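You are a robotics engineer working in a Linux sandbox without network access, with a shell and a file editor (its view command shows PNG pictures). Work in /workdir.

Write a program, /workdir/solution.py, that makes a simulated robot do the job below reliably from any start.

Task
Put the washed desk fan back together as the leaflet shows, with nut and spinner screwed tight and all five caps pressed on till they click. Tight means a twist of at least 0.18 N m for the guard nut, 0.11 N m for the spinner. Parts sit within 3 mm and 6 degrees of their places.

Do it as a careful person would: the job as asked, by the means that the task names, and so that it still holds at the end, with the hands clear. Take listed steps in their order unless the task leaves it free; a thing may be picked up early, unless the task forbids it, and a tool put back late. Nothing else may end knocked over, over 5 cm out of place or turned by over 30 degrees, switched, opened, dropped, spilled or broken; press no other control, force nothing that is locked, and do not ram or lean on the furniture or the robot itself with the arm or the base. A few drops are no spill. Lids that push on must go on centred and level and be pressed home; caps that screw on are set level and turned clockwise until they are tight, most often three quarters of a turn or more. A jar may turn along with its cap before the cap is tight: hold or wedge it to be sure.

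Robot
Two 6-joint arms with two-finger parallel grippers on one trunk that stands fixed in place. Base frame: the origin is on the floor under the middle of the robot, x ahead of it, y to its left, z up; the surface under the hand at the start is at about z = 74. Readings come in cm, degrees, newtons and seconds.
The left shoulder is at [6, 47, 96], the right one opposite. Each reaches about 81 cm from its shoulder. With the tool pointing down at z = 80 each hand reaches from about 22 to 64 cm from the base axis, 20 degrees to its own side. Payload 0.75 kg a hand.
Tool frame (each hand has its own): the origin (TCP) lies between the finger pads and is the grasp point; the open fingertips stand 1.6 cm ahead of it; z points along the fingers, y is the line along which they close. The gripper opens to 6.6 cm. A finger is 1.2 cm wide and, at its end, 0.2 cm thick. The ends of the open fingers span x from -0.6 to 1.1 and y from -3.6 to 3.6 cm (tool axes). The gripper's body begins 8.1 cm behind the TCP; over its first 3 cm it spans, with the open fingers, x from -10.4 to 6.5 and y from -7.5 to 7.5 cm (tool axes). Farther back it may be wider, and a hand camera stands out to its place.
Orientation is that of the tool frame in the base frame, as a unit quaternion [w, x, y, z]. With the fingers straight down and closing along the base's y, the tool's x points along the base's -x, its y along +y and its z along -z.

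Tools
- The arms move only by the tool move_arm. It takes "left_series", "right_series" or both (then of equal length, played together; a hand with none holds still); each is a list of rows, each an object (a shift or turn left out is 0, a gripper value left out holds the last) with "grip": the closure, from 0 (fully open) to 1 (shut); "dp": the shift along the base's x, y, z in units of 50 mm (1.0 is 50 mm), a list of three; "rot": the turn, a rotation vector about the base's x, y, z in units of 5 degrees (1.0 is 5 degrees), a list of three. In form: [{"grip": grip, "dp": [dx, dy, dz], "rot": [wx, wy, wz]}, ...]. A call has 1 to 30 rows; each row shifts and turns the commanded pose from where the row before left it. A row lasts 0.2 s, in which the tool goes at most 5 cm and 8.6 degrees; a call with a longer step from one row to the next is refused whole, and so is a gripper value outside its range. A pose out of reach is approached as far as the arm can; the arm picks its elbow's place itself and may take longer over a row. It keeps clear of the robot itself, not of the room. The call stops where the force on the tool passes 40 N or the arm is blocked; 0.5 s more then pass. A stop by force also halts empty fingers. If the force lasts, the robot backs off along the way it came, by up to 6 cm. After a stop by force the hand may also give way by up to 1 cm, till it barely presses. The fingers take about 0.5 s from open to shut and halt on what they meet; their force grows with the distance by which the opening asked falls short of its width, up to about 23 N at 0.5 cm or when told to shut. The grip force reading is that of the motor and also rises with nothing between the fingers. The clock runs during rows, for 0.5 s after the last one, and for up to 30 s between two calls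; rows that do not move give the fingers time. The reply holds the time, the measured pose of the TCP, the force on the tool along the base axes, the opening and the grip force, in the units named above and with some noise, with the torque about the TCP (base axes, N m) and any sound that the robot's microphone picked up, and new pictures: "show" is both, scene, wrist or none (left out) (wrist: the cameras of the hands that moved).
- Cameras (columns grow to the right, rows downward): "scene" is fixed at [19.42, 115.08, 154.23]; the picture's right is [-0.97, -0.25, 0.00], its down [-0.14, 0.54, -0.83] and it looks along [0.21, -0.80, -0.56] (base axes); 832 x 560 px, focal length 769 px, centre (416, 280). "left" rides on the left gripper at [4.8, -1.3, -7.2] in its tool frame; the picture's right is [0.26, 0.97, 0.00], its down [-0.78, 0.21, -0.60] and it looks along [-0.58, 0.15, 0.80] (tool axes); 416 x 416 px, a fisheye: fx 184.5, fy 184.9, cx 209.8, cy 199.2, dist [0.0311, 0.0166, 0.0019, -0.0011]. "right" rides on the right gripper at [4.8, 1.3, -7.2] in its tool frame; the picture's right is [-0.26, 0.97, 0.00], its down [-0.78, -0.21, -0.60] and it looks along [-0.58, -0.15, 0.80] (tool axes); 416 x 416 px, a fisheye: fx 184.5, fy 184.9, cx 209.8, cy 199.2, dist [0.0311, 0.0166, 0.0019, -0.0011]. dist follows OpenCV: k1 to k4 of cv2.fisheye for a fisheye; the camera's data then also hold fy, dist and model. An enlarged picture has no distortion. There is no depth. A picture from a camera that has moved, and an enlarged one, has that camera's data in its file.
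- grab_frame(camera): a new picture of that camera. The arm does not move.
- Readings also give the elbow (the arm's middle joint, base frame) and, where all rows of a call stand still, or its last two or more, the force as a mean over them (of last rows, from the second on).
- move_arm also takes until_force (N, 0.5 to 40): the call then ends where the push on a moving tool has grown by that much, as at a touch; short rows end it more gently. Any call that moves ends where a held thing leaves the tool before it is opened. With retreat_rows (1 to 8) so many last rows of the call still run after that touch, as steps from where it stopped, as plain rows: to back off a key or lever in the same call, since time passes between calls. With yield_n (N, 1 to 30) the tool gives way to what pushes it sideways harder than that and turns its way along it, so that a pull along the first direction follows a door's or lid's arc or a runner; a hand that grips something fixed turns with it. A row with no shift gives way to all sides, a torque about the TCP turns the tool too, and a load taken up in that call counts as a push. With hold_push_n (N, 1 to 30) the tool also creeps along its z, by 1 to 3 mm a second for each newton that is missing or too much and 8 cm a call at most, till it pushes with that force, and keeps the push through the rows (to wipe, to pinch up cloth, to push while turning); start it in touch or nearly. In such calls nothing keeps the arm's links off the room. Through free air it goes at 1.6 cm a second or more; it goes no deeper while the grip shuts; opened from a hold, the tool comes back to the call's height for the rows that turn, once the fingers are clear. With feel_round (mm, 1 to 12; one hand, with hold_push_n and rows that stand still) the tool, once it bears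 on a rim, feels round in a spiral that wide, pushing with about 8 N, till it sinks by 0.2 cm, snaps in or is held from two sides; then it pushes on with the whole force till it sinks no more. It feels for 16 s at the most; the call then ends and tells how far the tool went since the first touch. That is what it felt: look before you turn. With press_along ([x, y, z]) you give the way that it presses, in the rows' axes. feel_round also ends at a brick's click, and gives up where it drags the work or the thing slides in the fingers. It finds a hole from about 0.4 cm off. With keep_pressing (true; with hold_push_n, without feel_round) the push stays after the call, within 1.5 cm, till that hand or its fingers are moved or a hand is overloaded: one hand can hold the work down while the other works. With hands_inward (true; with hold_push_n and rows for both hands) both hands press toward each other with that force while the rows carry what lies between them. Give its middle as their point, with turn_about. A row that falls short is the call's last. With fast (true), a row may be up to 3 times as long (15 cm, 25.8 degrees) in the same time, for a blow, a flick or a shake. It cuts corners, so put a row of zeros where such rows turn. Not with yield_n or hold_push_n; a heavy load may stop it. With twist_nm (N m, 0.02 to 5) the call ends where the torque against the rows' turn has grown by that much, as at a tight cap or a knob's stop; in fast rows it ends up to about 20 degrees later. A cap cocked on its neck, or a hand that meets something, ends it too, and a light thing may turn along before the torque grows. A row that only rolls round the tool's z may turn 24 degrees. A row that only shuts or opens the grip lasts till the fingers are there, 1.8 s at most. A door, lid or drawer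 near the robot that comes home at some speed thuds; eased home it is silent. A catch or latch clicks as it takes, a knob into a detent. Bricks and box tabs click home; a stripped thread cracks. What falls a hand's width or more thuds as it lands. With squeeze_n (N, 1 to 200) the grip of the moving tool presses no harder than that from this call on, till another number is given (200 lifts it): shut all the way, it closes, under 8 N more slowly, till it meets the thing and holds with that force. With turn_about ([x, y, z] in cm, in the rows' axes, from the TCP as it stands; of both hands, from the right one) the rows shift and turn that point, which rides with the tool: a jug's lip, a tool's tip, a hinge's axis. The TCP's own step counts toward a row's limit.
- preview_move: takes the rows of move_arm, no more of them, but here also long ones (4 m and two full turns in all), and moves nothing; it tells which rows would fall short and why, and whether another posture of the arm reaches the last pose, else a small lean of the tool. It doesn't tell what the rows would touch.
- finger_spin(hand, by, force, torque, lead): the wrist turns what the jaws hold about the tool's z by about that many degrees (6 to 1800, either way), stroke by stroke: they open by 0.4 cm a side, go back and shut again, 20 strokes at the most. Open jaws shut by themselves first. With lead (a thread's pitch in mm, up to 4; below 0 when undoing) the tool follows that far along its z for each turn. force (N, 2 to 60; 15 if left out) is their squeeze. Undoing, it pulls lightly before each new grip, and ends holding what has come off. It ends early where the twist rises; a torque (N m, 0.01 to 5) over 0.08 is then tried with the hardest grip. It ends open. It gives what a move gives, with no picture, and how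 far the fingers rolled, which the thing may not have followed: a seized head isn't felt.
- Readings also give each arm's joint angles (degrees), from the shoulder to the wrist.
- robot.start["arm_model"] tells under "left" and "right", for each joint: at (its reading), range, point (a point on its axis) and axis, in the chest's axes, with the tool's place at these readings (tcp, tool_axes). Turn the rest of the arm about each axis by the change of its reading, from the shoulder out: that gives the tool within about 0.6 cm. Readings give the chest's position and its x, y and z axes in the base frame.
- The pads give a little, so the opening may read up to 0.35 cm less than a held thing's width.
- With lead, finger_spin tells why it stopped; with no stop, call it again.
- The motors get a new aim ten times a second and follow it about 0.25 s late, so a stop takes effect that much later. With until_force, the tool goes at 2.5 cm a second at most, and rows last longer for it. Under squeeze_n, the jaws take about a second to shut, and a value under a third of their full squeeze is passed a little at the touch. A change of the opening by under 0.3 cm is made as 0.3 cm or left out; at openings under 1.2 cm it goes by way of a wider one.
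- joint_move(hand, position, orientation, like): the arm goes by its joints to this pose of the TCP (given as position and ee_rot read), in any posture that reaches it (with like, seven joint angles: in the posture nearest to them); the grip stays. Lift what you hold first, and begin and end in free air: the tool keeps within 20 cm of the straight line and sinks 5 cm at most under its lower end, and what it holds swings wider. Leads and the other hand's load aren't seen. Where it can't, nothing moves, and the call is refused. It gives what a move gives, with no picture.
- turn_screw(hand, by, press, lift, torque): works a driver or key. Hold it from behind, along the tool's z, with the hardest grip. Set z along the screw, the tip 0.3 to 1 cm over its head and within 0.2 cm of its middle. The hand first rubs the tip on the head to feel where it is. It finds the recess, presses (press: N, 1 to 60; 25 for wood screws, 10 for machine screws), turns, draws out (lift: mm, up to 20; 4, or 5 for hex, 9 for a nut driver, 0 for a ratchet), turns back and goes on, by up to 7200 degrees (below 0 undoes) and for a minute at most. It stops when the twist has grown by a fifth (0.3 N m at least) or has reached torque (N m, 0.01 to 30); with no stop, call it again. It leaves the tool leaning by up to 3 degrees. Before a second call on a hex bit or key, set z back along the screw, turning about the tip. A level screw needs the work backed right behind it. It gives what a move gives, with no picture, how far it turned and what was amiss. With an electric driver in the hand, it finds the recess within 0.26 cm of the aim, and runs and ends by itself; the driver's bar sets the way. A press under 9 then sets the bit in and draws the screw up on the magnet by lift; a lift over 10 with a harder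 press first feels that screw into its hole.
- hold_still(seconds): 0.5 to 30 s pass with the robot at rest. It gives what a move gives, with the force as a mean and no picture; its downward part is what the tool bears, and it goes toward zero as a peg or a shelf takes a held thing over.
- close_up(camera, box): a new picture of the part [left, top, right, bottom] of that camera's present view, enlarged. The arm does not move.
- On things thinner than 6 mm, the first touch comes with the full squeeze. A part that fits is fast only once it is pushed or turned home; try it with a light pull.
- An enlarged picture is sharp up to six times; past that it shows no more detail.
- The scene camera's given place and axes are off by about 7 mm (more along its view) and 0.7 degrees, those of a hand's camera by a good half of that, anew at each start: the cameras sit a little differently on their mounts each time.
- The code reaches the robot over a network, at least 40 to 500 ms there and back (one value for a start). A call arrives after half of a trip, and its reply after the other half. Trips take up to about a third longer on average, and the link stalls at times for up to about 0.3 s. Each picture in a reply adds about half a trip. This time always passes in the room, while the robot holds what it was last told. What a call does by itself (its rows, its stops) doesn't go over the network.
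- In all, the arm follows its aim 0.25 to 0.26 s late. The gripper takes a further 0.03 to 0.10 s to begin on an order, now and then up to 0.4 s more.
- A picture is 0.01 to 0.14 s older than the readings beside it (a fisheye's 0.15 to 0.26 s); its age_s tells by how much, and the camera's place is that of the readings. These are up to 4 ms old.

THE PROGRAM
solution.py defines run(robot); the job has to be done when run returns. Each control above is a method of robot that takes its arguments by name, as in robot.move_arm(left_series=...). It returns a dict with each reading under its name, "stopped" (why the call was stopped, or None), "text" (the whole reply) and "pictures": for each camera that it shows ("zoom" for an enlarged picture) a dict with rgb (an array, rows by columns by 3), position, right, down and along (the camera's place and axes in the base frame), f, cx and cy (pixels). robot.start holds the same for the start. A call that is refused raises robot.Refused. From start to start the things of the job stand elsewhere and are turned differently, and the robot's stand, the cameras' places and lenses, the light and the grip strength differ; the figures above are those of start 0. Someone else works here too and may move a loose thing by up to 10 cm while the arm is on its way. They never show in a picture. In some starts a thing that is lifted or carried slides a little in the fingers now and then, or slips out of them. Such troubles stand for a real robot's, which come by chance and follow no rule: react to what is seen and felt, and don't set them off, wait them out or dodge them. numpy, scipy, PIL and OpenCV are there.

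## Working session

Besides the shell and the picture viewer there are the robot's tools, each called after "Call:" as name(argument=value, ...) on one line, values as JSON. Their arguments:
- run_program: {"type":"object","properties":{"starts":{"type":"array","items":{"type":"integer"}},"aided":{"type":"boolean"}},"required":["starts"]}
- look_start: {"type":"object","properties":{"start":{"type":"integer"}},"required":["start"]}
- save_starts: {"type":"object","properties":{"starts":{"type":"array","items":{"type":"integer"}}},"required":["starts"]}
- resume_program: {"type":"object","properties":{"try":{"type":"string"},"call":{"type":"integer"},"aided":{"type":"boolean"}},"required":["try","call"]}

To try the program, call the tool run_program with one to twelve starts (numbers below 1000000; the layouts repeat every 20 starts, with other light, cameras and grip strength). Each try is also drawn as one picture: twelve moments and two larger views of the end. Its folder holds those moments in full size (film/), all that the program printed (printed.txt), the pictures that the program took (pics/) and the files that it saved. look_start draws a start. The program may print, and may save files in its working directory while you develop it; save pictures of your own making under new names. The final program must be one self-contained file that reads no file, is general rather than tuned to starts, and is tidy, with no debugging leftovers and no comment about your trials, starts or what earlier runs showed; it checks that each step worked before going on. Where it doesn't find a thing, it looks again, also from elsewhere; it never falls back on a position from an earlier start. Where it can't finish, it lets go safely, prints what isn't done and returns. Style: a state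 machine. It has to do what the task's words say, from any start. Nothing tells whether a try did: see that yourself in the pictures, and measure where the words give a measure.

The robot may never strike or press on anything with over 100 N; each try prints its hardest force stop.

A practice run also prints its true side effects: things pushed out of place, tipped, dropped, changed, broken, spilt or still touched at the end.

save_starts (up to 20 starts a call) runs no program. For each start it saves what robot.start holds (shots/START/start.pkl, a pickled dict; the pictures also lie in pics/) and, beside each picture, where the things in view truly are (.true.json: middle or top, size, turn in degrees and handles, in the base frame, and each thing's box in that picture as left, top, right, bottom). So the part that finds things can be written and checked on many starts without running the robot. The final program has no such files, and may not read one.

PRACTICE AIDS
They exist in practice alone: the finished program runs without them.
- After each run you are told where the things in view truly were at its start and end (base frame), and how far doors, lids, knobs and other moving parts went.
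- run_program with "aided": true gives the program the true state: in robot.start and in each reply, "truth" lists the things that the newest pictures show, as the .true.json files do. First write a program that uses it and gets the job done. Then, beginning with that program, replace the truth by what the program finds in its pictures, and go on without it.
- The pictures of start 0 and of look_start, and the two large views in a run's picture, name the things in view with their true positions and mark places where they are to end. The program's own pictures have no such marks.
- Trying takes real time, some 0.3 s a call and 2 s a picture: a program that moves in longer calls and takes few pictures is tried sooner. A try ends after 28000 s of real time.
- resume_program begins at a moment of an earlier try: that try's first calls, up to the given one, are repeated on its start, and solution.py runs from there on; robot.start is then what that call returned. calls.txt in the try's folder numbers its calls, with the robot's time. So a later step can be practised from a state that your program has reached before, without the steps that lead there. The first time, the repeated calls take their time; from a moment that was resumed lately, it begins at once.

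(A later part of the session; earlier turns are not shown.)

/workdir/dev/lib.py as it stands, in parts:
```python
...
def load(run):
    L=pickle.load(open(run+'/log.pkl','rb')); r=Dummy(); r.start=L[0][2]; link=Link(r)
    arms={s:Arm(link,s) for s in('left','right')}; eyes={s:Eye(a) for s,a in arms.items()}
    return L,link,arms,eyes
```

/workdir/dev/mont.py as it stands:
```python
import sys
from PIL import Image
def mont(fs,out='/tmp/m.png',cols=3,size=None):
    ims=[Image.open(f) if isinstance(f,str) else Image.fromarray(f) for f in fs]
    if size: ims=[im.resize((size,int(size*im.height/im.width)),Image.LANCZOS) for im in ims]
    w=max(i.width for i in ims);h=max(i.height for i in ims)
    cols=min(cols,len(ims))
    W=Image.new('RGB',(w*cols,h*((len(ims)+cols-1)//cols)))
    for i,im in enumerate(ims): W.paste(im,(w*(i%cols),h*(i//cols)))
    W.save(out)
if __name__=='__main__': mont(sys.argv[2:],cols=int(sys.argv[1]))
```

```bash
cd /workdir/dev; cat p7_job.py logw.py mk.py brief.py tr.py ed.py
```

```text
# ---------------------------------------------------------------- the job

class Job:
    """The state machine. Each state is a method that returns the name of the next one."""

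    def __init__(self, robot):
        self.link = Link(robot)
        self.left, self.right = self.hands = [Hand(self.link, side) for side in ("left", "right")]
        self.hand = self.left
        self.done = 0
        self.places = {}
        self.fan = self.grasp = self.target = None

    @property
    def step(self):
        return STEPS[min(self.done, len(STEPS) - 1)]

    def obstacles(self):
        """What a travelling hand keeps clear of."""
        found = [[0, 0, TABLE + 2.5, 1e3]]
        if self.fan:
            found.append([*self.fan(UP * (18.8 if self.step.fan is SHUT_FAN else 16)), 10.7])
        return found + [column for part, place in self.places.items() for column in standing(part, place)]

    def neighbours(self, part):
        """What stands in the way of a hand that takes this part or puts it down."""
        things = {**self.places, self.step.fan: self.fan}
        return [[0, 0, TABLE, 1e3]] + [c for other, at in things.items() if other is not part for c in standing(other, at)]

    def use(self, hand):
        if hand is not self.hand:
            self.hand.park(self.obstacles())
            self.hand = hand
        return hand

    def nearest_hand(self, place):
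        return min(self.hands, key=lambda hand: hand.distance(place.p))

    def search(self, part, last=None):
        """Look for a part where it was last seen, and then from one place after another."""
        hand = self.hand
        spread = [(28, 38), (30, 48), (48, 50), (55, 38), (12, 44), (65, 48)]
        first = 0 if not part.key else 1 if part.floor > TABLE else 2
        views = [Pose(hand_axes(hand.inward * a, 0), hand.chain.shoulder + toward(hand.inward * a) * reach + UP * 4)
                 for a, reach in spread[first:] + spread[:first]]
        if last:
            views.insert(0, hand.eye.viewpoint(last(UP * part.height * 0.7), 24, 0, 0))
        if not hand.part and hand.opening < hand.span - 0.5:
            hand.set_jaws(hand.span)
        for view in views:
            hand.go(view, self.obstacles())
            hand.synchronise()
            fit = hand.eye.find(part)
            if fit:
                return fit
        raise Trouble(f"the {part.name} is not to be found")

    def watch_fan(self, outline=None, slack=(0.3, 0.3, 0.1, 0.3, 0.3, 2)):
        hand = self.hand
        behind = hand.held(hand.part.hull) if hand.part and not hand.part.key else None
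        fit = hand.eye.sight(self.step.fan.outline, self.fan, slack, behind)
        if not fit:
            raise Trouble("the fan is not where it was")
        self.fan = fit.upright
        return behind

    def survey(self):
        for hand in self.hands:
            hand.synchronise()
        calibration = Calibration(self.hands)
        for hand, guard in ((self.right, FRONT_GUARD), (self.left, REAR_GUARD)):
            self.use(hand)
            for part, views in ((guard, ((35, 25), (-35, 20), (0, -5))), (MOTOR, ((-30, 15), (0, 35), (30, 20)))):
                fit = self.search(part, self.places.get(part))
                guess = self.places[part] = fit.place
                calibration.add(hand, fit)
                for swing, lean in views:
                    hand.go(hand.eye.viewpoint(guess(UP * part.height / 2), 23, swing, lean), self.obstacles())
                    wide = hand.eye.wide()
                    spots = [p for p in hand.eye.spots(part, wide) if level_distance(p, guess.p) < 5]
                    views = [wide, hand.eye.close(hand.eye.extent(part.outline, guess))]
                    fit = hand.eye.fit(views[:1], part.outline, guess, [1, 1, 1, 3, 3, 2])
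                    fit = hand.eye.fit(views, part.outline, fit.place, [0.3, 0.3, 0.5, 2, 2, 2])
                    if fit.share < 0.66 and spots:
                        fit = hand.eye.recognise(part, wide, Pose(p=spots[0]))
                    if fit.share > 0.62:
                        calibration.add(hand, fit)
                calibration.solve()
                self.places[part] = min(calibration.landmarks, key=lambda mark: norm(mark.p - guess.p))
        self.fan = self.places.pop(MOTOR)
        truth('fan motor', 'rear guard', 'front guard')  #dev
        return "bring_fan"

    def working_place(self, hand):
        """A free spot on the table where both hands reach the fan with ease."""
        fan = self.fan.p
        hand.go(hand.eye.viewpoint(fan - [10, 0, 0], 30, 0, -5), self.obstacles())
        plan = Plan(hand.eye.wide(), hand.camera, TABLE)
        rgb = cv2.GaussianBlur(plan.rgb, (0, 0), 1.0)
        away = level_distance(plan.PLACES, fan)
        table = np.median(rgb[plan.seen & (abs(away - 8.5) < 1)], 0)
        taken = ((greenness(rgb) > greenness(table) + 0.12) | (redness(rgb) > redness(table) + 0.18)
                 | (blueness(rgb) > blueness(table) + 0.3) | (brightness(rgb) < brightness(table) - 1.0) | ~plan.seen)
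        room = ndimage.distance_transform_edt(~taken | (away < 8.5)) * plan.CELL
        reach = np.maximum(self.left.distance(plan.PLACES), self.right.distance(plan.PLACES) + 6)
        cost = np.where(room > 8.1, np.maximum(reach, 58) + 0.1 * away - 0.2 * np.minimum(room, 11), np.inf) + 100 * (away > 25)
        best = np.unravel_index(cost.argmin(), cost.shape)
        im = plan.rgb.astype(np.uint8); im[taken] //= 2; cv2.circle(im, (int(best[1]), int(best[0])), 29, (255, 0, 0)); cv2.imwrite('place.png', im[::-1, ::-1, ::-1])  #dev
        return plan.PLACES[best] + UP * fan[2]

    def bring_fan(self):
        hand = self.use(self.nearest_hand(self.fan))
        spot = self.working_place(hand)
        grasp, self.fan, goal = hand.plan(MOTOR, [self.fan, Pose(turn_z(self.right.outward(spot)), spot)], self.neighbours(MOTOR))
        hand.go((self.fan @ grasp).shifted(UP * 4), self.obstacles())
        self.watch_fan()
        hand.settle(self.fan @ grasp, within=0.1)
        hand.grip(MOTOR, self.fan)
        hand.glide(goal @ hand.load.inv(), 0.3, free=False, load=3 * UP + 2 * unit(goal.p - self.fan.p))
        note('carry', hand.held.p, goal.p, hand.reading('force'), hand.opening); truth('fan motor')  #dev
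        hand.glide(goal @ hand.load.inv(), 0.3, free=False)
        self.fan = hand.held.levelled(UP * 11)
        hand.release(6)
        hand.rise(4)
        self.watch_fan(slack=[0.4, 0.4, 0.1, 0.5, 0.5, 6])
        truth('fan motor')  #dev
        return "find"

    def find(self):
        part = self.step.part
        self.use(self.left if part in (REAR_GUARD, NUT, ROTOR) else self.right)
        self.places[part] = self.search(part, self.places.get(part)).upright
        return "take"

    def take(self):
        hand, step, part = self.hand, self.step, self.step.part
        seat = self.fan @ Pose(p=step.pin + UP * step.seat)
        self.grasp, place, seat = hand.plan(part, [self.places[part], seat], self.neighbours(part))
        self.target = self.fan.inv() @ seat.shifted(-UP * step.seat)
        hand.set_jaws(part.width + 1.5)
        hand.go((place @ self.grasp).shifted(UP * 3.5), self.obstacles())
        fit = hand.eye.sight(part.outline, place, [0.3, 0.3, 0.2, 0.5, 0.5, 2] if part.key else [0.15, 0.15, 0.15, 0.2, 0.2, 0])
        if not fit:
            raise Trouble(f"the {part.name} is not where it was")
        place = fit.upright
        hand.settle(place @ self.grasp, within=0.08)
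        hand.grip(part, place)
        self.origin = self.places.pop(part)
        hand.rise(3)
        hand.measure_load()
        return "carry"

    def over(self, height):
        """The pose of the part at this height over its place on the fan."""
        return (self.fan @ self.target).shifted(UP * height)

    def carry(self):
        hand, step = self.hand, self.step
        hover = self.over(max(step.entry + 2, 17.3)) @ hand.load.inv()
        ahead = heading(hover.R[:, 1]) - 90
        aside = {REAR_GUARD: 11.5 * toward(ahead - 80), ROTOR: 11.5 * toward(ahead - 80 * hand.inward)}
        hand.go(hover.shifted(aside.get(step.part, 0)), self.obstacles())
        behind = self.watch_fan()
        guess = self.fan @ Pose(p=step.pin)
        fit = hand.eye.sight(step.guide, guess, [0.1, 0.1, 0.03, 0.1, 0.1, 1 if step.part.key else 0], behind, 0.4)
        if not fit:
            raise Trouble(f"the place of the {step.part.name} is not to be seen")
        self.fan = fit.upright @ Pose(p=step.pin).inv()
        hand.measure_load()
        truth('fan motor')  #dev
        if step.part in aside:
            hand.glide(self.over(17) @ hand.load.inv())
        return "insert"

    def insert(self):
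        hand, step, part = self.hand, self.step, self.step.part
        hand.glide(self.over(step.entry + (1.9 if part is REAR_GUARD else 1.0)) @ hand.load.inv(), 0.6)
        hand.measure_load()
        hand.settle(self.over(step.entry + 0.3), hand.load, part.key)
        hand.measure_load(); truth(part, 'fan motor')  #dev
        inside = self.over(max(step.entry - 0.5, step.rest))
        for stir in (0, 0.12, 0.22):
            if stir:
                hand.lower(inside, 4, stir)
            hand.lower(inside, 2)
            hand.measure_load()
            truth(part, 'fan motor')  #dev
            if hand.held.p[2] < inside.p[2] + 0.17:
                break
        else:
            raise Trouble(f"the {part.name} does not go on")
        if step.entry - step.rest > 0.7:
            hand.glide(self.over(step.rest + 0.2) @ hand.load.inv(), 0.3, free=False)
            hand.lower(self.over(step.rest), 2)
            hand.measure_load(); truth(part, 'fan motor')  #dev
        hand.release(1.4)
        hand.rise(2.5)
        return step.fastening or "check"

    def sight_fitted(self, height, slack):
        part = self.step.part
        fit = self.hand.eye.sight(part.outline, self.over(height), [0.15, 0.15, slack, 1, 1, 2 if part.key else 0], least=0.4)
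        if not fit:
            raise Trouble(f"the {part.name} is not on the fan")
        return fit

    def screw(self):
        step, part = self.step, self.step.part
        hand = self.use(self.nearest_hand(self.fan))
        place, outward = self.over(step.rest), hand.outward(self.fan.p)
        points, obstacles = hand.points(part.width + 0.6), self.neighbours(part)

        def worth(option):
            grasp, half = option
            return half / 10 - max(hand.strain(Pose(turn_z(outward + s), self.over(step.seat).p) @ grasp, points, obstacles)
                                   for s in (-half, -45, 0, 45, half))

        grasp, half = max(((grasp, half) for grasp in part.grasps[:6] for half in range(45, 86, 10)), key=worth)
        note('screw', hand.side, angle_between(grasp.axis, -UP), half, worth((grasp, half)))  #dev
        hand.set_jaws(part.width + 1.4)
        hand.go((Pose(turn_z(outward + half), place.p) @ grasp).shifted(UP * 2.5), self.obstacles())
        height = step.rest
        for stroke in range(45):
            place = self.sight_fitted(height, 0.1).upright
            height = place.p[2] - self.fan.p[2]
            self.fan = Pose(self.fan.R, place.p - UP * height)
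            goal = Pose(turn_z(outward + half), place.p) @ grasp
            if norm(goal.p - hand.tool.p) > 0.2:
                hand.settle(goal, within=0.1)
            note('regrasp', hand.tool.p - goal.p)  #dev
            hand.grip(part, place)
            hand.swing(place, grasp, outward - half, 6, free=False, load=-3 * UP)
            twist = hand.twist(1)
            note('stroke', stroke, height, twist, hand.held.p - place.p); truth(part, 'fan motor')  #dev
            tight = twist > step.twist + 0.03 and hand.twist(5) > step.twist + 0.08
            hand.release(1.6)
            if tight:
                hand.swing(place, grasp, outward, 8.4)
                hand.rise(2.5)
                return "check"
            if stroke % 4 == 3: snapshot(self, 'screw')  #dev
            hand.swing(place, grasp, outward + half, 8.4)
        raise Trouble(f"the {part.name} does not get tight")

    def press(self):
        """Press a cap home with the tips of the shut fingers."""
        hand, step, part = self.hand, self.step, self.step.part
        place = self.sight_fitted(step.rest, 0.15).upright
        tips = grasp_pose(place(UP * part.height), hand.azimuth, angle_between(hand.tool.axis, -UP))
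        tips = tips.shifted(place(UP * part.height) - tips([0.82, 0, 1.6]))
        hand.set_jaws(0)
        hand.settle(tips.shifted(UP * 0.2), within=0.1)
        way = -UP - 0.015 * self.fan.R @ step.pin
        for force in range(4, 37, 4):
            miss = hand.miss(tips, Pose()) * [1, 1, force == 4, 0]
            reply = hand.follow(hand.fine_steps(Pose(), [miss] * 3, 0), free=False, load=force * way, relax=False)
            note('press', force, hand.tool.p - tips.p, hand.reading('force'), hand.opening); truth(step.part, 'fan motor')  #dev
            hand.check(reply)
            if "click" in reply["text"]:
                break
        hand.follow([hand.q], free=False)
        hand.rise(1.5)
        hand.set_jaws(part.width + 1.5)
        return "check"

    def check(self):
        hand, step = self.hand, self.step
        fit = self.sight_fitted(step.seat, 0.15)
        off = fit.upright.p - self.over(step.seat).p
        note('check', step.part.name, off, fit.place.tilt); truth(step.part, 'fan motor')  #dev
        self.done += 1
        if self.done == len(STEPS):
            return "finish"
        if step.fastening == "screw":
            self.fan = self.search(self.step.fan, self.fan).upright
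        return "find"

    def finish(self):
        self.hand.park(self.obstacles())
        return "done"


def run(robot):
    job, state = restore(BLOB, Spy(robot)) if BLOB else (Job(Spy(robot)), "survey")
    try:
        while state != "done":
            snapshot(job, state)
            if STOP and (job.done, state) == STOP: break
            state = getattr(job, state)()
    except Exception:
        traceback.print_exc()
    save()

import pickle,time,traceback,io,base64,zlib
np.set_printoptions(suppress=True,linewidth=200,precision=2)
LOG=[];TRACE=[];BASE=[0];T0=time.time()
class Spy:
    def __init__(s,r): s.r=r; s.start=r.start; s.Refused=r.Refused; LOG.append(('start',{},r.start))
    def __getattr__(s,n):
        def f(**k):
            r=getattr(s.r,n)(**k); LOG.append((n,k,r))
            snd=[l for l in r.get('text','').split('\n') if any(w in l for w in('sound','heard','click','thud','crack'))]
            if r.get('stopped') or snd: note('   !',n,r.get('stopped'),snd)
            for t in r.get('truth',[]): TRUTH[t['name']]=t
            return r
        return f
TRUTH={}
def truth(*names):
    names=[{'rotor':'fan rotor'}.get(n.name,n.name) if isinstance(n,Part) else n for n in names]
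    for t in next((r['truth'] for n,k,r in LOG[::-1] if r.get('truth')),[]):
        if t['name'] in names and (t['name']!='locking cap' or t['centre'][2]>76): note('   truth',t['name'],t['centre'],t['yaw'],t['tilt'],t['foot_top_z'])
def note(*a): print(f'[{BASE[0]+len(LOG)-1}]',*[round(float(x),2) if isinstance(x,(float,np.floating)) else x for x in a])
def trace(eye,views,outline,guess,fit):
    name=getattr(outline,'func',outline).__name__.replace('_outline','')
    v=views[-1];im=cv2.resize(v.rgb.clip(0,255).astype(np.uint8),None,fx=1.5,fy=1.5,interpolation=cv2.INTER_CUBIC)
    cv2.drawContours(im,cv2.findContours(cv2.resize(v.hidden,None,fx=1.5,fy=1.5),cv2.RETR_LIST,cv2.CHAIN_APPROX_NONE)[0],-1,(255,255,0),1)
    s=EdgeScan(v,fit.edges,fit.pose,3)
    if len(s.pixels):
        for u,a,b in zip(s.pixels,*s.nearest(1.)): cv2.circle(im,tuple(int(x) for x in np.rint(((u+.5)*1.5-.5)*8)),7,(0,255,0) if abs(a)<1 and b>.2 else (255,0,255),-1,cv2.LINE_AA,3)
    text=f'{BASE[0]+len(LOG)-1} {name} {fit.share:.2f}'
    cv2.putText(im,text,(3,20),0,.7,(0,0,0),4); cv2.putText(im,text,(3,20),0,.7,(255,255,255),1)
    TRACE.append((BASE[0]+len(LOG)-1,name,eye.arm.side,cv2.imencode('.jpg',im[...,::-1])[1].tobytes(),fit.pose.R,fit.pose.p,fit.share,fit.place.R,fit.place.p,eye.arm.mount.R,eye.arm.mount.p))
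    note('     fit',name,fit.share,fit.count,fit.place.p,'d',fit.place.p-guess.p,'tilt',fit.place.tilt,'yaw',fit.place.yaw)
def save():
    pickle.dump(LOG,open('log.pkl','wb')); pickle.dump(TRACE,open('trace.pkl','wb')); print('wall',round(time.time()-T0),'cpu',round(time.process_time()))
class Packer(pickle.Pickler):
    def persistent_id(s,o):
        if isinstance(o,Spy): return 'ROBOT'
        if isinstance(o,Part) or (callable(o) and globals().get(getattr(o,'__name__',''),None) is o): return next(k for k,v in globals().items() if v is o)
def snapshot(job,state):
    for h in job.hands: h.eye.lens.rgb=np.zeros((416,1),np.uint8)
    r=job.link.readings; job.link.readings={k:v for k,v in r.items() if k not in('pictures','truth')}
    with open(f'state_{BASE[0]+len(LOG)-1}_{state}.pkl','wb') as f: Packer(f).dump((job,state,BASE[0]+len(LOG)-1))
    job.link.readings=r; note('=== state',state,job.done,'t',r['time_s'])
def restore(blob,robot):
    class U(pickle.Unpickler):
        def persistent_load(s,k): return robot if k=='ROBOT' else globals()[k]
    job,state,BASE[0]=U(io.BytesIO(zlib.decompress(base64.b64decode(blob)))).load(); job.link.readings.update(robot.start); exec(PATCH); return job,FORCE or state
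#!/usr/bin/env python3
"""mk.py [state.pkl [state name]] -> dev build"""
import os,sys,glob,base64,zlib,py_compile
parts=sorted(glob.glob('/workdir/dev/p[1-9]_*.py'))
src=[open(f).read() for f in parts]
blob=base64.b64encode(zlib.compress(open(sys.argv[1],'rb').read())).decode() if len(sys.argv)>1 else ''
s=''.join(src[:4])+open('/workdir/dev/logw.py').read()+f'BLOB={blob!r}\nFORCE={sys.argv[2] if len(sys.argv)>2 else None!r}\nSTOP={os.environ.get("STOP")}\nPATCH={os.environ.get("PATCH","")!r}\n'+''.join(src[4:])+(open(os.environ['EXP']).read() if 'EXP' in os.environ else '')
open('/workdir/solution.py','w').write(s); py_compile.compile('/workdir/solution.py',doraise=True); print('built',len(s))
#!/usr/bin/env python3
"""brief.py run [a b]: printed.txt with strokes folded onto one line"""
import sys,re
a,b=(int(sys.argv[2]),int(sys.argv[3])) if len(sys.argv)>2 else (0,1e9)
out=[];state=''
for l in open(sys.argv[1]+'/printed.txt'):
    l=re.sub(r'\s+',' ',l.strip()).replace('[ ','[').replace(' ]',']').replace(', ',' '); m=re.match(r'\[(\d+)\] (.*)',l)
    if not m: out.append((out[-1][0] if out else 0,l)); continue
    n,t=int(m[1]),m[2]
    if t.startswith('==='):
        if state=='screw'==t.split()[2]: continue
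        state=t.split()[2]
    t=t.replace(' 82.0]',']').replace(' [74.0 90.0]','').replace('truth fan motor','FAN').replace('truth','T')
    if state=='screw':
        if t.startswith(('fit','regrasp')): continue
        if t.startswith('grip'): t='g '+' '.join(t.split()[-2:])
        elif out and out[-1][1].startswith('g '): out[-1]=(out[-1][0],out[-1][1]+' | '+t); continue
    if out and out[-1][0]==n and t.startswith('fit') and out[-1][1].split()[:2]==t.split()[:2]: out[-1]=(n,t+' *'); continue
    if out and out[-1][0]==n and t.startswith(('T ','FAN')): out[-1]=(n,out[-1][1]+' | '+t); continue
    out.append((n,t))
for n,t in out:
    if a<=n<=b: print(n,t)
#!/usr/bin/env python3
"""tr.py run first last [cols] -> montage of traced fits (last fit per call+name)"""
import sys,pickle,cv2,numpy as np
sys.path.insert(0,'/workdir/dev'); from mont import mont
T=pickle.load(open(sys.argv[1]+'/trace.pkl','rb')); sel=sys.argv[2]
if '-' in sel: a,b=map(int,sel.split('-')); ok=lambda t:a<=t[0]<=b
elif sel[0].isdigit(): ok=lambda t:t[0] in map(int,sel.split(','))
else: ok=lambda t:t[1] in sel.split(',')
d={(t[0],t[1]):t for t in T if ok(t)}
ims=[cv2.imdecode(np.frombuffer(t[3],np.uint8),1)[...,::-1].copy() for t in d.values()][:20]
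cols=3 if len(ims)<=6 else 4 if len(ims)<=12 else 5
mont(ims,cols=cols,size=1560//cols)
def sub(f,a,b):
    f='/workdir/dev/'+f; s=open(f).read(); assert s.count(a)==1,(f,a,s.count(a)); open(f,'w').write(s.replace(a,b))
def between(f,a,b,new):
    f='/workdir/dev/'+f; s=open(f).read(); i=s.index(a); j=s.index(b,i) if b else len(s); open(f,'w').write(s[:i]+new+s[j:])
```

```bash
cd /workdir; ls runs runs/019_start25 runs/019_start25/film | head -80; cat /tmp/plan.py; dev/brief.py runs/019_start25 2>/dev/null || python3 dev/brief.py runs/019_start25
```

```text
runs:
002_start0
003_start0
004_start0
005_start0
005_start12
005_start8
006_start1
006_start10
006_start14
006_start3
007_start13
007_start4
008_start13
009_start6
010_start22
010_start31
010_start36
010_start37
011_start25
012_start25
013_start25
014_start25
015_start25
016_start25
017_start25
018_start25
019_start25
020_start25

runs/019_start25:
calls.txt
film
film.png
log.pkl
pics
printed.txt
solution.py
state_604_find.pkl
state_609_take.pkl
state_618_carry.pkl
state_626_insert.pkl
state_637_press.pkl
trace.pkl

runs/019_start25/film:
00_947s.png
01_947s.png
02_998s.png
03_998s.png
04_1053s.png
05_1053s.png
06_1113s.png
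07_1113s.png
08_1172s.png
09_1172s.png
10_1202s.png
11_1202s.png
exec(open('/workdir/dev/lib.py').read())
def note(*a): print(*[round(float(x),2) if isinstance(x,(float,np.floating)) else x for x in a])
r=Dummy(); r.start=pickle.load(open('/workdir/shots/0/start.pkl','rb'))
job=Job(r); h=job.right; job.done=5
for DR in (55.7,61.5):
  job.fan=Pose(turn_z(58),h.chain.shoulder*[1,1,0]+toward(58)*DR+UP*74)
  for d in (25,33,42):
    for pin in PINS[[0,2]]:
        t=time.time(); print(DR,d,end=' ')
        h.plan(LOCKING_CAP,[Pose(p=h.chain.shoulder*[1,1,0]+toward(25)*d+UP*74.36),job.fan@Pose(p=pin+UP*14)],job.neighbours(LOCKING_CAP))
print(time.time()-t)
604 === state find 5 t 1126.7
609 fit locking_cap 0.94 150 [42.08 -26.79 74.4] d [-0.01 -0. 0.03] tilt 0.12 yaw -0.0 *
609 === state take 5 t 1133.5
609 plan locking cap lean 34.0 strain [5.52 3.83] stretch [42.98 52.77] [array([-39. 58. 132.]) array([16. 41. -27.])]
613 fit locking_cap 0.91 150 [42.14 -26.86 74.38] d [0.06 -0.07 -0.02] tilt 0.17 yaw -60.74
614 settle [0.26 0.05 0.02 -0.42] 0.22
615 settle [-0.03 0.04 -0.08 -0.57] 1.03
616 grip locking cap 1.6 21.4
618 fit locking_cap 0.81 102 [42.04 -26.99 77.1] d [-0.03 -0.01 0.02] tilt 0.96 yaw -60.84
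618 === state carry 5 t 1153.7
624 fit outline 0.63 658 [35.73 -0.45 73.93] d [-0. -0. 0.] tilt 0.21 yaw 56.95 *
625 fit pin 0.93 72 [33.66 9.16 73.9] d [-0.04 -0.03 -0.02] tilt 0.01 yaw 56.96
626 fit locking_cap 0.83 103 [33.63 9.2 91.13] d [0.01 0.06 -0.01] tilt 2.2 yaw 78.91 | FAN [35.7 -0.5] 147.0 0
626 === state insert 5 t 1168.9
628 fit locking_cap 0.82 101 [33.67 9.17 89.86] d [-0. -0. 0.] tilt 0.09 yaw 78.55
629 settle [0.01 -0.07 0.07 -0.25] 0.13
630 settle [0.02 -0.1 0.07 -0.28] 0.21
631 settle [-0.01 0.01 0.12 -0.35] 0.33
632 settle [-0.02 -0.01 0.05 -0.27] 0.28
633 fit locking_cap 0.83 101 [33.63 9.15 89.25] d [-0. -0. 0.] tilt 0.3 yaw 78.36 | FAN [35.7 -0.5] 147.0 0 | T locking cap [33.6 9.1 90.1] 50.0 0 [89.4 90.9]
634 lower 0.0 [-0.02 -0.09 -0.24 -0.05] [-3.9 -4.4 -2.4]
635 fit locking_cap 0.76 100 [33.64 9.05 88.17] d [-0. -0.02 0.01] tilt 0.56 yaw 78.58 | FAN [35.7 -0.5] 147.0 0 | T locking cap [33.6 9.1 89.0] 50.0 0 [88.3 89.8]
637 === state press 5 t 1186.0
638 fit locking_cap 0.92 150 [33.67 9.15 88.04] d [0.01 -0. -0.35] tilt 0.13 yaw 78.63
640 settle [-0.12 0.09 -0.05 0.22] 0.02
641 settle [0.03 0.04 -0.09 0.8] 0.48
642 press 4 [0.02 -0.06 0.02] [1.5 3.6 2.4] 0.0 | FAN [35.7 -0.5] 147.0 0 | T locking cap [33.6 9.1 88.9] 50.0 2 [88.1 89.7]
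643 press 8 [0.05 -0.16 -0.06] [0.6 4.6 5.5] 0.0 | FAN [35.7 -0.5] 147.0 0 | T locking cap [33.6 9.1 88.8] 50.0 6 [88.0 89.7]
644 ! move_arm None ['heard: snap']
644 press 12 [0.02 -0.09 -0.1] [-1.5 -0.9 10.0] 0.0 | FAN [35.7 -0.5] 147.0 0 | T locking cap [33.6 9.1 88.8] 50.0 2 [88.0 89.6]
645 press 16 [0.01 -0.1 -0.11] [5.6 14.0 15.0] 0.0 | FAN [35.7 -0.5] 147.0 0 | T locking cap [33.6 9.1 88.8] 50.0 2 [88.0 89.6]
646 press 20 [0.01 -0.11 -0.11] [7.4 16.3 20.1] 0.0 | FAN [35.7 -0.5] 147.0 0 | T locking cap [33.6 9.1 88.8] 50.0 2 [88.0 89.6]
647 press 24 [0.03 -0.1 -0.13] [3.5 11.2 24.8] 0.0 | FAN [35.7 -0.5] 147.0 0 | T locking cap [33.6 9.1 88.8] 50.0 1 [88.0 89.5]
648 press 28 [0.04 -0.13 -0.13] [5.4 14.7 29.0] 0.0 | FAN [35.7 -0.5] 147.0 0 | T locking cap [33.6 9.1 88.8] 49.0 2 [88.0 89.5]
649 ! move_arm stopped in row 4 (right hand): the force on the tool passed its limit at 40 N (the readings are from after the stop); the commanded pose is now the measured one []
649 press 32 [0.09 -0.14 -0.04] [0.1 -1.0 -0.6] 0.0 | FAN [35.7 -0.6] 147.0 0 | T locking cap [33.6 9.1 88.8] 49.0 0 [88.0 89.5]
649 Traceback (most recent call last):
649 File "solution.py" line 1598 in run
649 state = getattr(job state)()
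649 File "solution.py" line 1567 in press
649 hand.check(reply)
649 ~~~~~~~~~~^^^^^^^
649 File "solution.py" line 623 in check
649 raise Trouble(f"the {self.side} arm {reply['stopped']}")
649 <run_path>.Trouble: the right arm stopped in row 4 (right hand): the force on the tool passed its limit at 40 N (the readings are from after the stop); the commanded pose is now the measured one
649 wall 335 cpu 5
```

View /workdir/start0/pics/000_scene.png

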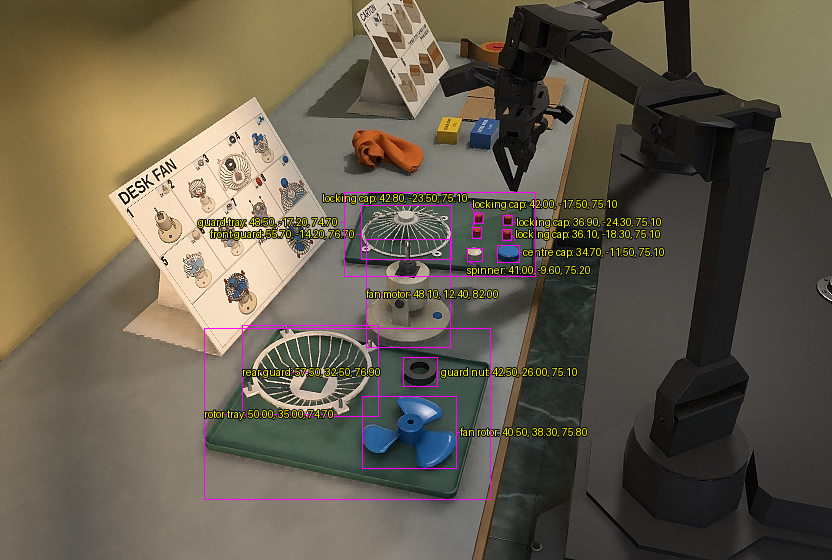

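```bash
cd /workdir; cat > /tmp/h.py <<'E'
import pickle,glob
for f in sorted(glob.glob('runs/0[12]*/log.pkl')):
    L=pickle.load(open(f,'rb'))
    print(f,len(L),[(i,n,r.get('heard')) for i,(n,k,r) in enumerate(L) if r.get('heard')], L[-1][2].get('time_s'))
print([ (n,list(r.keys())) for n,k,r in L[-3:]])
L=pickle.load(open('runs/019_start25/log.pkl','rb'))
print([ (n,list(r.keys())) for n,k,r in L if n in('close_up','grab_frame')][:2])
E
python3 /tmp/h.py; cat dev/lib.py; df -h /workdir | tail -1; du -sh runs
```

```text
runs/010_start22/log.pkl 46 [] 60.7
runs/010_start31/log.pkl 46 [] 63.8
runs/010_start36/log.pkl 46 [] 73.2
runs/010_start37/log.pkl 46 [] 60.4
runs/011_start25/log.pkl 123 [] None
runs/012_start25/log.pkl 116 [] 440.7
runs/013_start25/log.pkl 144 [] None
runs/014_start25/log.pkl 66 [] 139.6
runs/015_start25/log.pkl 99 [] None
runs/016_start25/log.pkl 242 [] None
runs/017_start25/log.pkl 459 [] 1186.5
runs/018_start25/log.pkl 137 [] 1158.1
runs/019_start25/log.pkl 46 [(40, 'move_arm', 'snap')] 1202.0
runs/020_start25/log.pkl 91 [] 1064.1
[('move_arm', ['stopped', 'text', 'time_s', 'left_position', 'left_ee_rot', 'left_force', 'left_wrist_torque', 'left_opening', 'left_finger_force', 'left_joint angles', 'left_elbow', 'right_position', 'right_ee_rot', 'right_force', 'right_wrist_torque', 'right_opening', 'right_finger_force', 'right_joint angles', 'right_elbow', "right joints allow a turn about the tool's z of", 'chest position', 'chest axes', 'truth', 'pictures']), ('move_arm', ['stopped', 'text', 'time_s', 'left_position', 'left_ee_rot', 'left_force', 'left_wrist_torque', 'left_opening', 'left_finger_force', 'left_joint angles', 'left_elbow', 'right_position', 'right_ee_rot', 'right_force', 'right_wrist_torque', 'right_opening', 'right_finger_force',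 'right_joint angles', 'right_elbow', "right joints allow a turn about the tool's z of", 'chest position', 'chest axes', 'truth', 'pictures']), ('move_arm', ['stopped', 'text', 'time_s', 'left_position', 'left_ee_rot', 'left_force', 'left_mean force', 'left_wrist_torque', 'left_opening', 'left_finger_force', 'left_joint angles', 'left_elbow', 'right_position', 'right_ee_rot', 'right_force', 'right_mean force', 'right_wrist_torque', 'right_opening', 'right_finger_force', 'right_joint angles', 'right_elbow', "right joints allow a turn about the tool's z of", 'chest position', 'chest axes', 'truth', 'pictures'])]
[('grab_frame', ['stopped', 'text', 'taken', 'truth', 'pictures']), ('close_up', ['stopped', 'text', '5.93 times; it has an f, cx and cy of its own', 'truth', 'pictures'])]
import sys,pickle,glob,os,time
for f in sorted(glob.glob('/workdir/dev/p[1-9]_*.py')): exec(compile(open(f).read(),f,'exec'))
sys.path.insert(0,'/workdir/dev')
from mont import mont
np.set_printoptions(suppress=True,linewidth=200,precision=2)
def draw(view,items=(),scale=2,text=None):
    im=cv2.resize(view.rgb.clip(0,255).astype(np.uint8),None,fx=scale,fy=scale,interpolation=cv2.INTER_CUBIC)
    cs,_=cv2.findContours(cv2.resize(view.hidden,None,fx=scale,fy=scale),cv2.RETR_LIST,cv2.CHAIN_APPROX_NONE); cv2.drawContours(im,cs,-1,(255,255,0),1)
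    for shape,pose in items:
        s=EdgeScan(view,shape(pose.inv().p).edges(),pose,3); 
        if not len(s.pixels): continue
        o,q=s.nearest(1.)
        for u,a,b in zip(s.pixels,o,q):
            cv2.circle(im,tuple(int(x) for x in np.rint(((u+.5)*scale-.5)*8)),8 if scale>1 else 5,(0,255,0) if abs(a)<1 and b>.2 else (255,0,255),-1,cv2.LINE_AA,3)
    if text: cv2.putText(im,text,(3,16),0,.5,(0,0,0),3); cv2.putText(im,text,(3,16),0,.5,(255,255,255),1)
    return im
PT={'fan motor':MOTOR,'rear guard':REAR_GUARD,'front guard':FRONT_GUARD,'guard nut':NUT,'spinner':SPINNER,'centre cap':CENTRE_CAP,'locking cap':LOCKING_CAP,'fan rotor':ROTOR}
def tpose(t):
    p=np.array([t['centre'][0],t['centre'][1],74. if t['name']=='fan motor' else 74.36])
    return Pose(turn_z(t['yaw']),p)
class Dummy: pass
def load(run):
    L=pickle.load(open(run+'/log.pkl','rb')); r=Dummy(); r.start=L[0][2]; link=Link(r)
    arms={s:Arm(link,s) for s in('left','right')}; eyes={s:Eye(a) for s,a in arms.items()}
    return L,link,arms,eyes
/dev/vda        252G  2.4G   79G   3% /
938M	runs
```

```bash
cd /workdir; grep -h -B1 "\] check" runs/01*/printed.txt | cut -c1-170; grep -h "=== state" runs/011*/printed.txt runs/017*/printed.txt runs/018*/printed.txt | grep -v screw; sed -n 1,60p runs/014_start25/printed.txt | grep -v " fit " | cut -c1-260
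```

```text
[119]      fit rear_guard 0.88 1031 [36.14 -0.19 83.89] d [-0.01 -0.07  0.02] tilt 0.12 yaw 59.95
[119] check rear guard [-0.01 -0.07  0.02] 0.12
--
[291]      fit nut 0.7 195 [35.56  0.01 84.24] d [-0.47  0.3   0.01] tilt 0.36 yaw -57.5
[291] check guard nut [-0.47  0.3   0.01] 0.36
--
[331]      fit rotor 0.79 195 [35.45  0.06 86.01] d [-0.03  0.    0.06] tilt 0.33 yaw -57.8
[331] check rotor [-0.03 -0.01  0.06] 0.33
--
[554]      fit spinner 0.99 131 [35.74 -0.55 88.84] d [-0.04 -0.24  0.04] tilt 0.25 yaw 57.95
[554] check spinner [-0.04 -0.24  0.04] 0.25
--
[604]      fit front_guard 0.72 1434 [35.7  -0.4  87.51] d [-0.01  0.   -0.  ] tilt 0.23 yaw 57.01
[604] check front guard [-0.01  0.   -0.  ] 0.23
[0] === state survey t 0.0
[54] === state bring_fan t 108.7
[73] === state rear_guard t 148.5
[122] === state done t 223.1
[133] === state carry 1 t 233.6
[140] === state insert 1 t 241.3
[290] === state check 1 t 555.8
[297] === state find 2 t 560.4
[301] === state take 2 t 575.8
[308] === state carry 2 t 590.3
[315] === state insert 2 t 602.1
[330] === state check 2 t 624.1
[331] === state find 3 t 624.1
[336] === state take 3 t 635.9
[345] === state carry 3 t 653.3
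[351] === state insert 3 t 659.7
[485] === state exp 3 t 948.7
[553] === state check 3 t 1047.0
[558] === state find 4 t 1053.5
[561] === state take 4 t 1061.5
[570] === state carry 4 t 1080.0
[579] === state insert 4 t 1090.1
[602] === state check 4 t 1126.5
[604] === state find 5 t 1126.5
[608] === state take 5 t 1133.1
[619] === state carry 5 t 1154.6
[0] === state survey 0 t 0.0
[16] calib [0. 0. 0. 0. 0. 0. 0. 0. 0.] [-0.03  0.13 -0.16  0.93  0.37 -0.75 -0.06  0.64 -0.01] [array([ 55.97, -24.86,  74.29,   0.96])] res [0.24 0.34 0.43 0.22 0.29 0.14]
[28] calib [0. 0. 0. 0. 0. 0. 0. 0. 0.] [-0.01  0.04 -0.12  0.95  0.34 -0.79 -0.05  0.67 -0.01] [array([ 55.97, -24.83,  74.35,   1.01]), array([47.36,  1.22, 73.87, 84.05])] res [0.37 0.53 0.65 0.3  0.31 0.15]
[42] calib [ 0.1   0.06 -0.11 -0.16  0.22  3.82  0.03 -0.17 -0.03] [-0.    0.04 -0.12  0.95  0.34 -0.79 -0.05  0.67 -0.01] [array([ 55.96, -24.82,  74.35,   1.02]), array([47.36,  1.22, 73.87, 84.05]), array([57.9 , 23.17, 74.4 , -0.51])] res [0.32 0.43 0.56 0
[54] calib [ 0.08  0.04 -0.09 -0.15  0.2   3.88  0.06 -0.11 -0.04] [-0.39  0.03 -0.11  0.94  0.34 -0.8  -0.06  0.67 -0.01] [array([ 56.11, -25.17,  74.35,   0.64]), array([47.68,  0.94, 73.86, 83.72]), array([57.89, 23.19, 74.4 , -0.44])] res [0.51 0.44 0.56 0
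[54]    truth fan motor [47.7, 0.9, 82.0] -96.0 0 [74.0, 90.0]
[54]    truth rear guard [57.9, 23.2, 76.9] -90.0 0 [74.4, 79.4]
[54]    truth front guard [56.1, -25.1, 76.7] -89.0 0 [74.4, 79.1]
[54] === state bring_fan 0 t 108.3
[56]    plan fan lean 38.0 strain [1.92 1.15] stretch [50.42 44.79] [array([-18.,  29.,  28.]), array([ 11.,  20., -15.])]
[61]       settle [-0.11 -0.1   0.04] -0.4 0.12
[62]       settle [-0.04  0.06  0.03] -1.29 0.43
[63]    grip fan 0.76 21.1
[64] carry [47.48  1.03 74.22] [5.1, -6.7, -17.8] 0.76
[64]    truth fan motor [47.5, 0.9, 82.3] -96.0 1 [74.2, 90.4]
[65]    ! move_arm stopped in row 30 (left hand): the force on the tool passed its limit at 40 N (the readings are from after the stop); the commanded pose is now the measured one []
Traceback (most recent call last):
  File "solution.py", line 1584, in run
    state = getattr(job, state)()
  File "solution.py", line 1426, in bring_fan
    hand.glide(place @ hand.load.inv(), 0.4, free=False, load=9 * UP)
    ~~~~~~~~~~^^^^^^^^^^^^^^^^^^^^^^^^^^^^^^^^^^^^^^^^^^^^^^^^^^^^^^^
  File "solution.py", line 609, in glide
```

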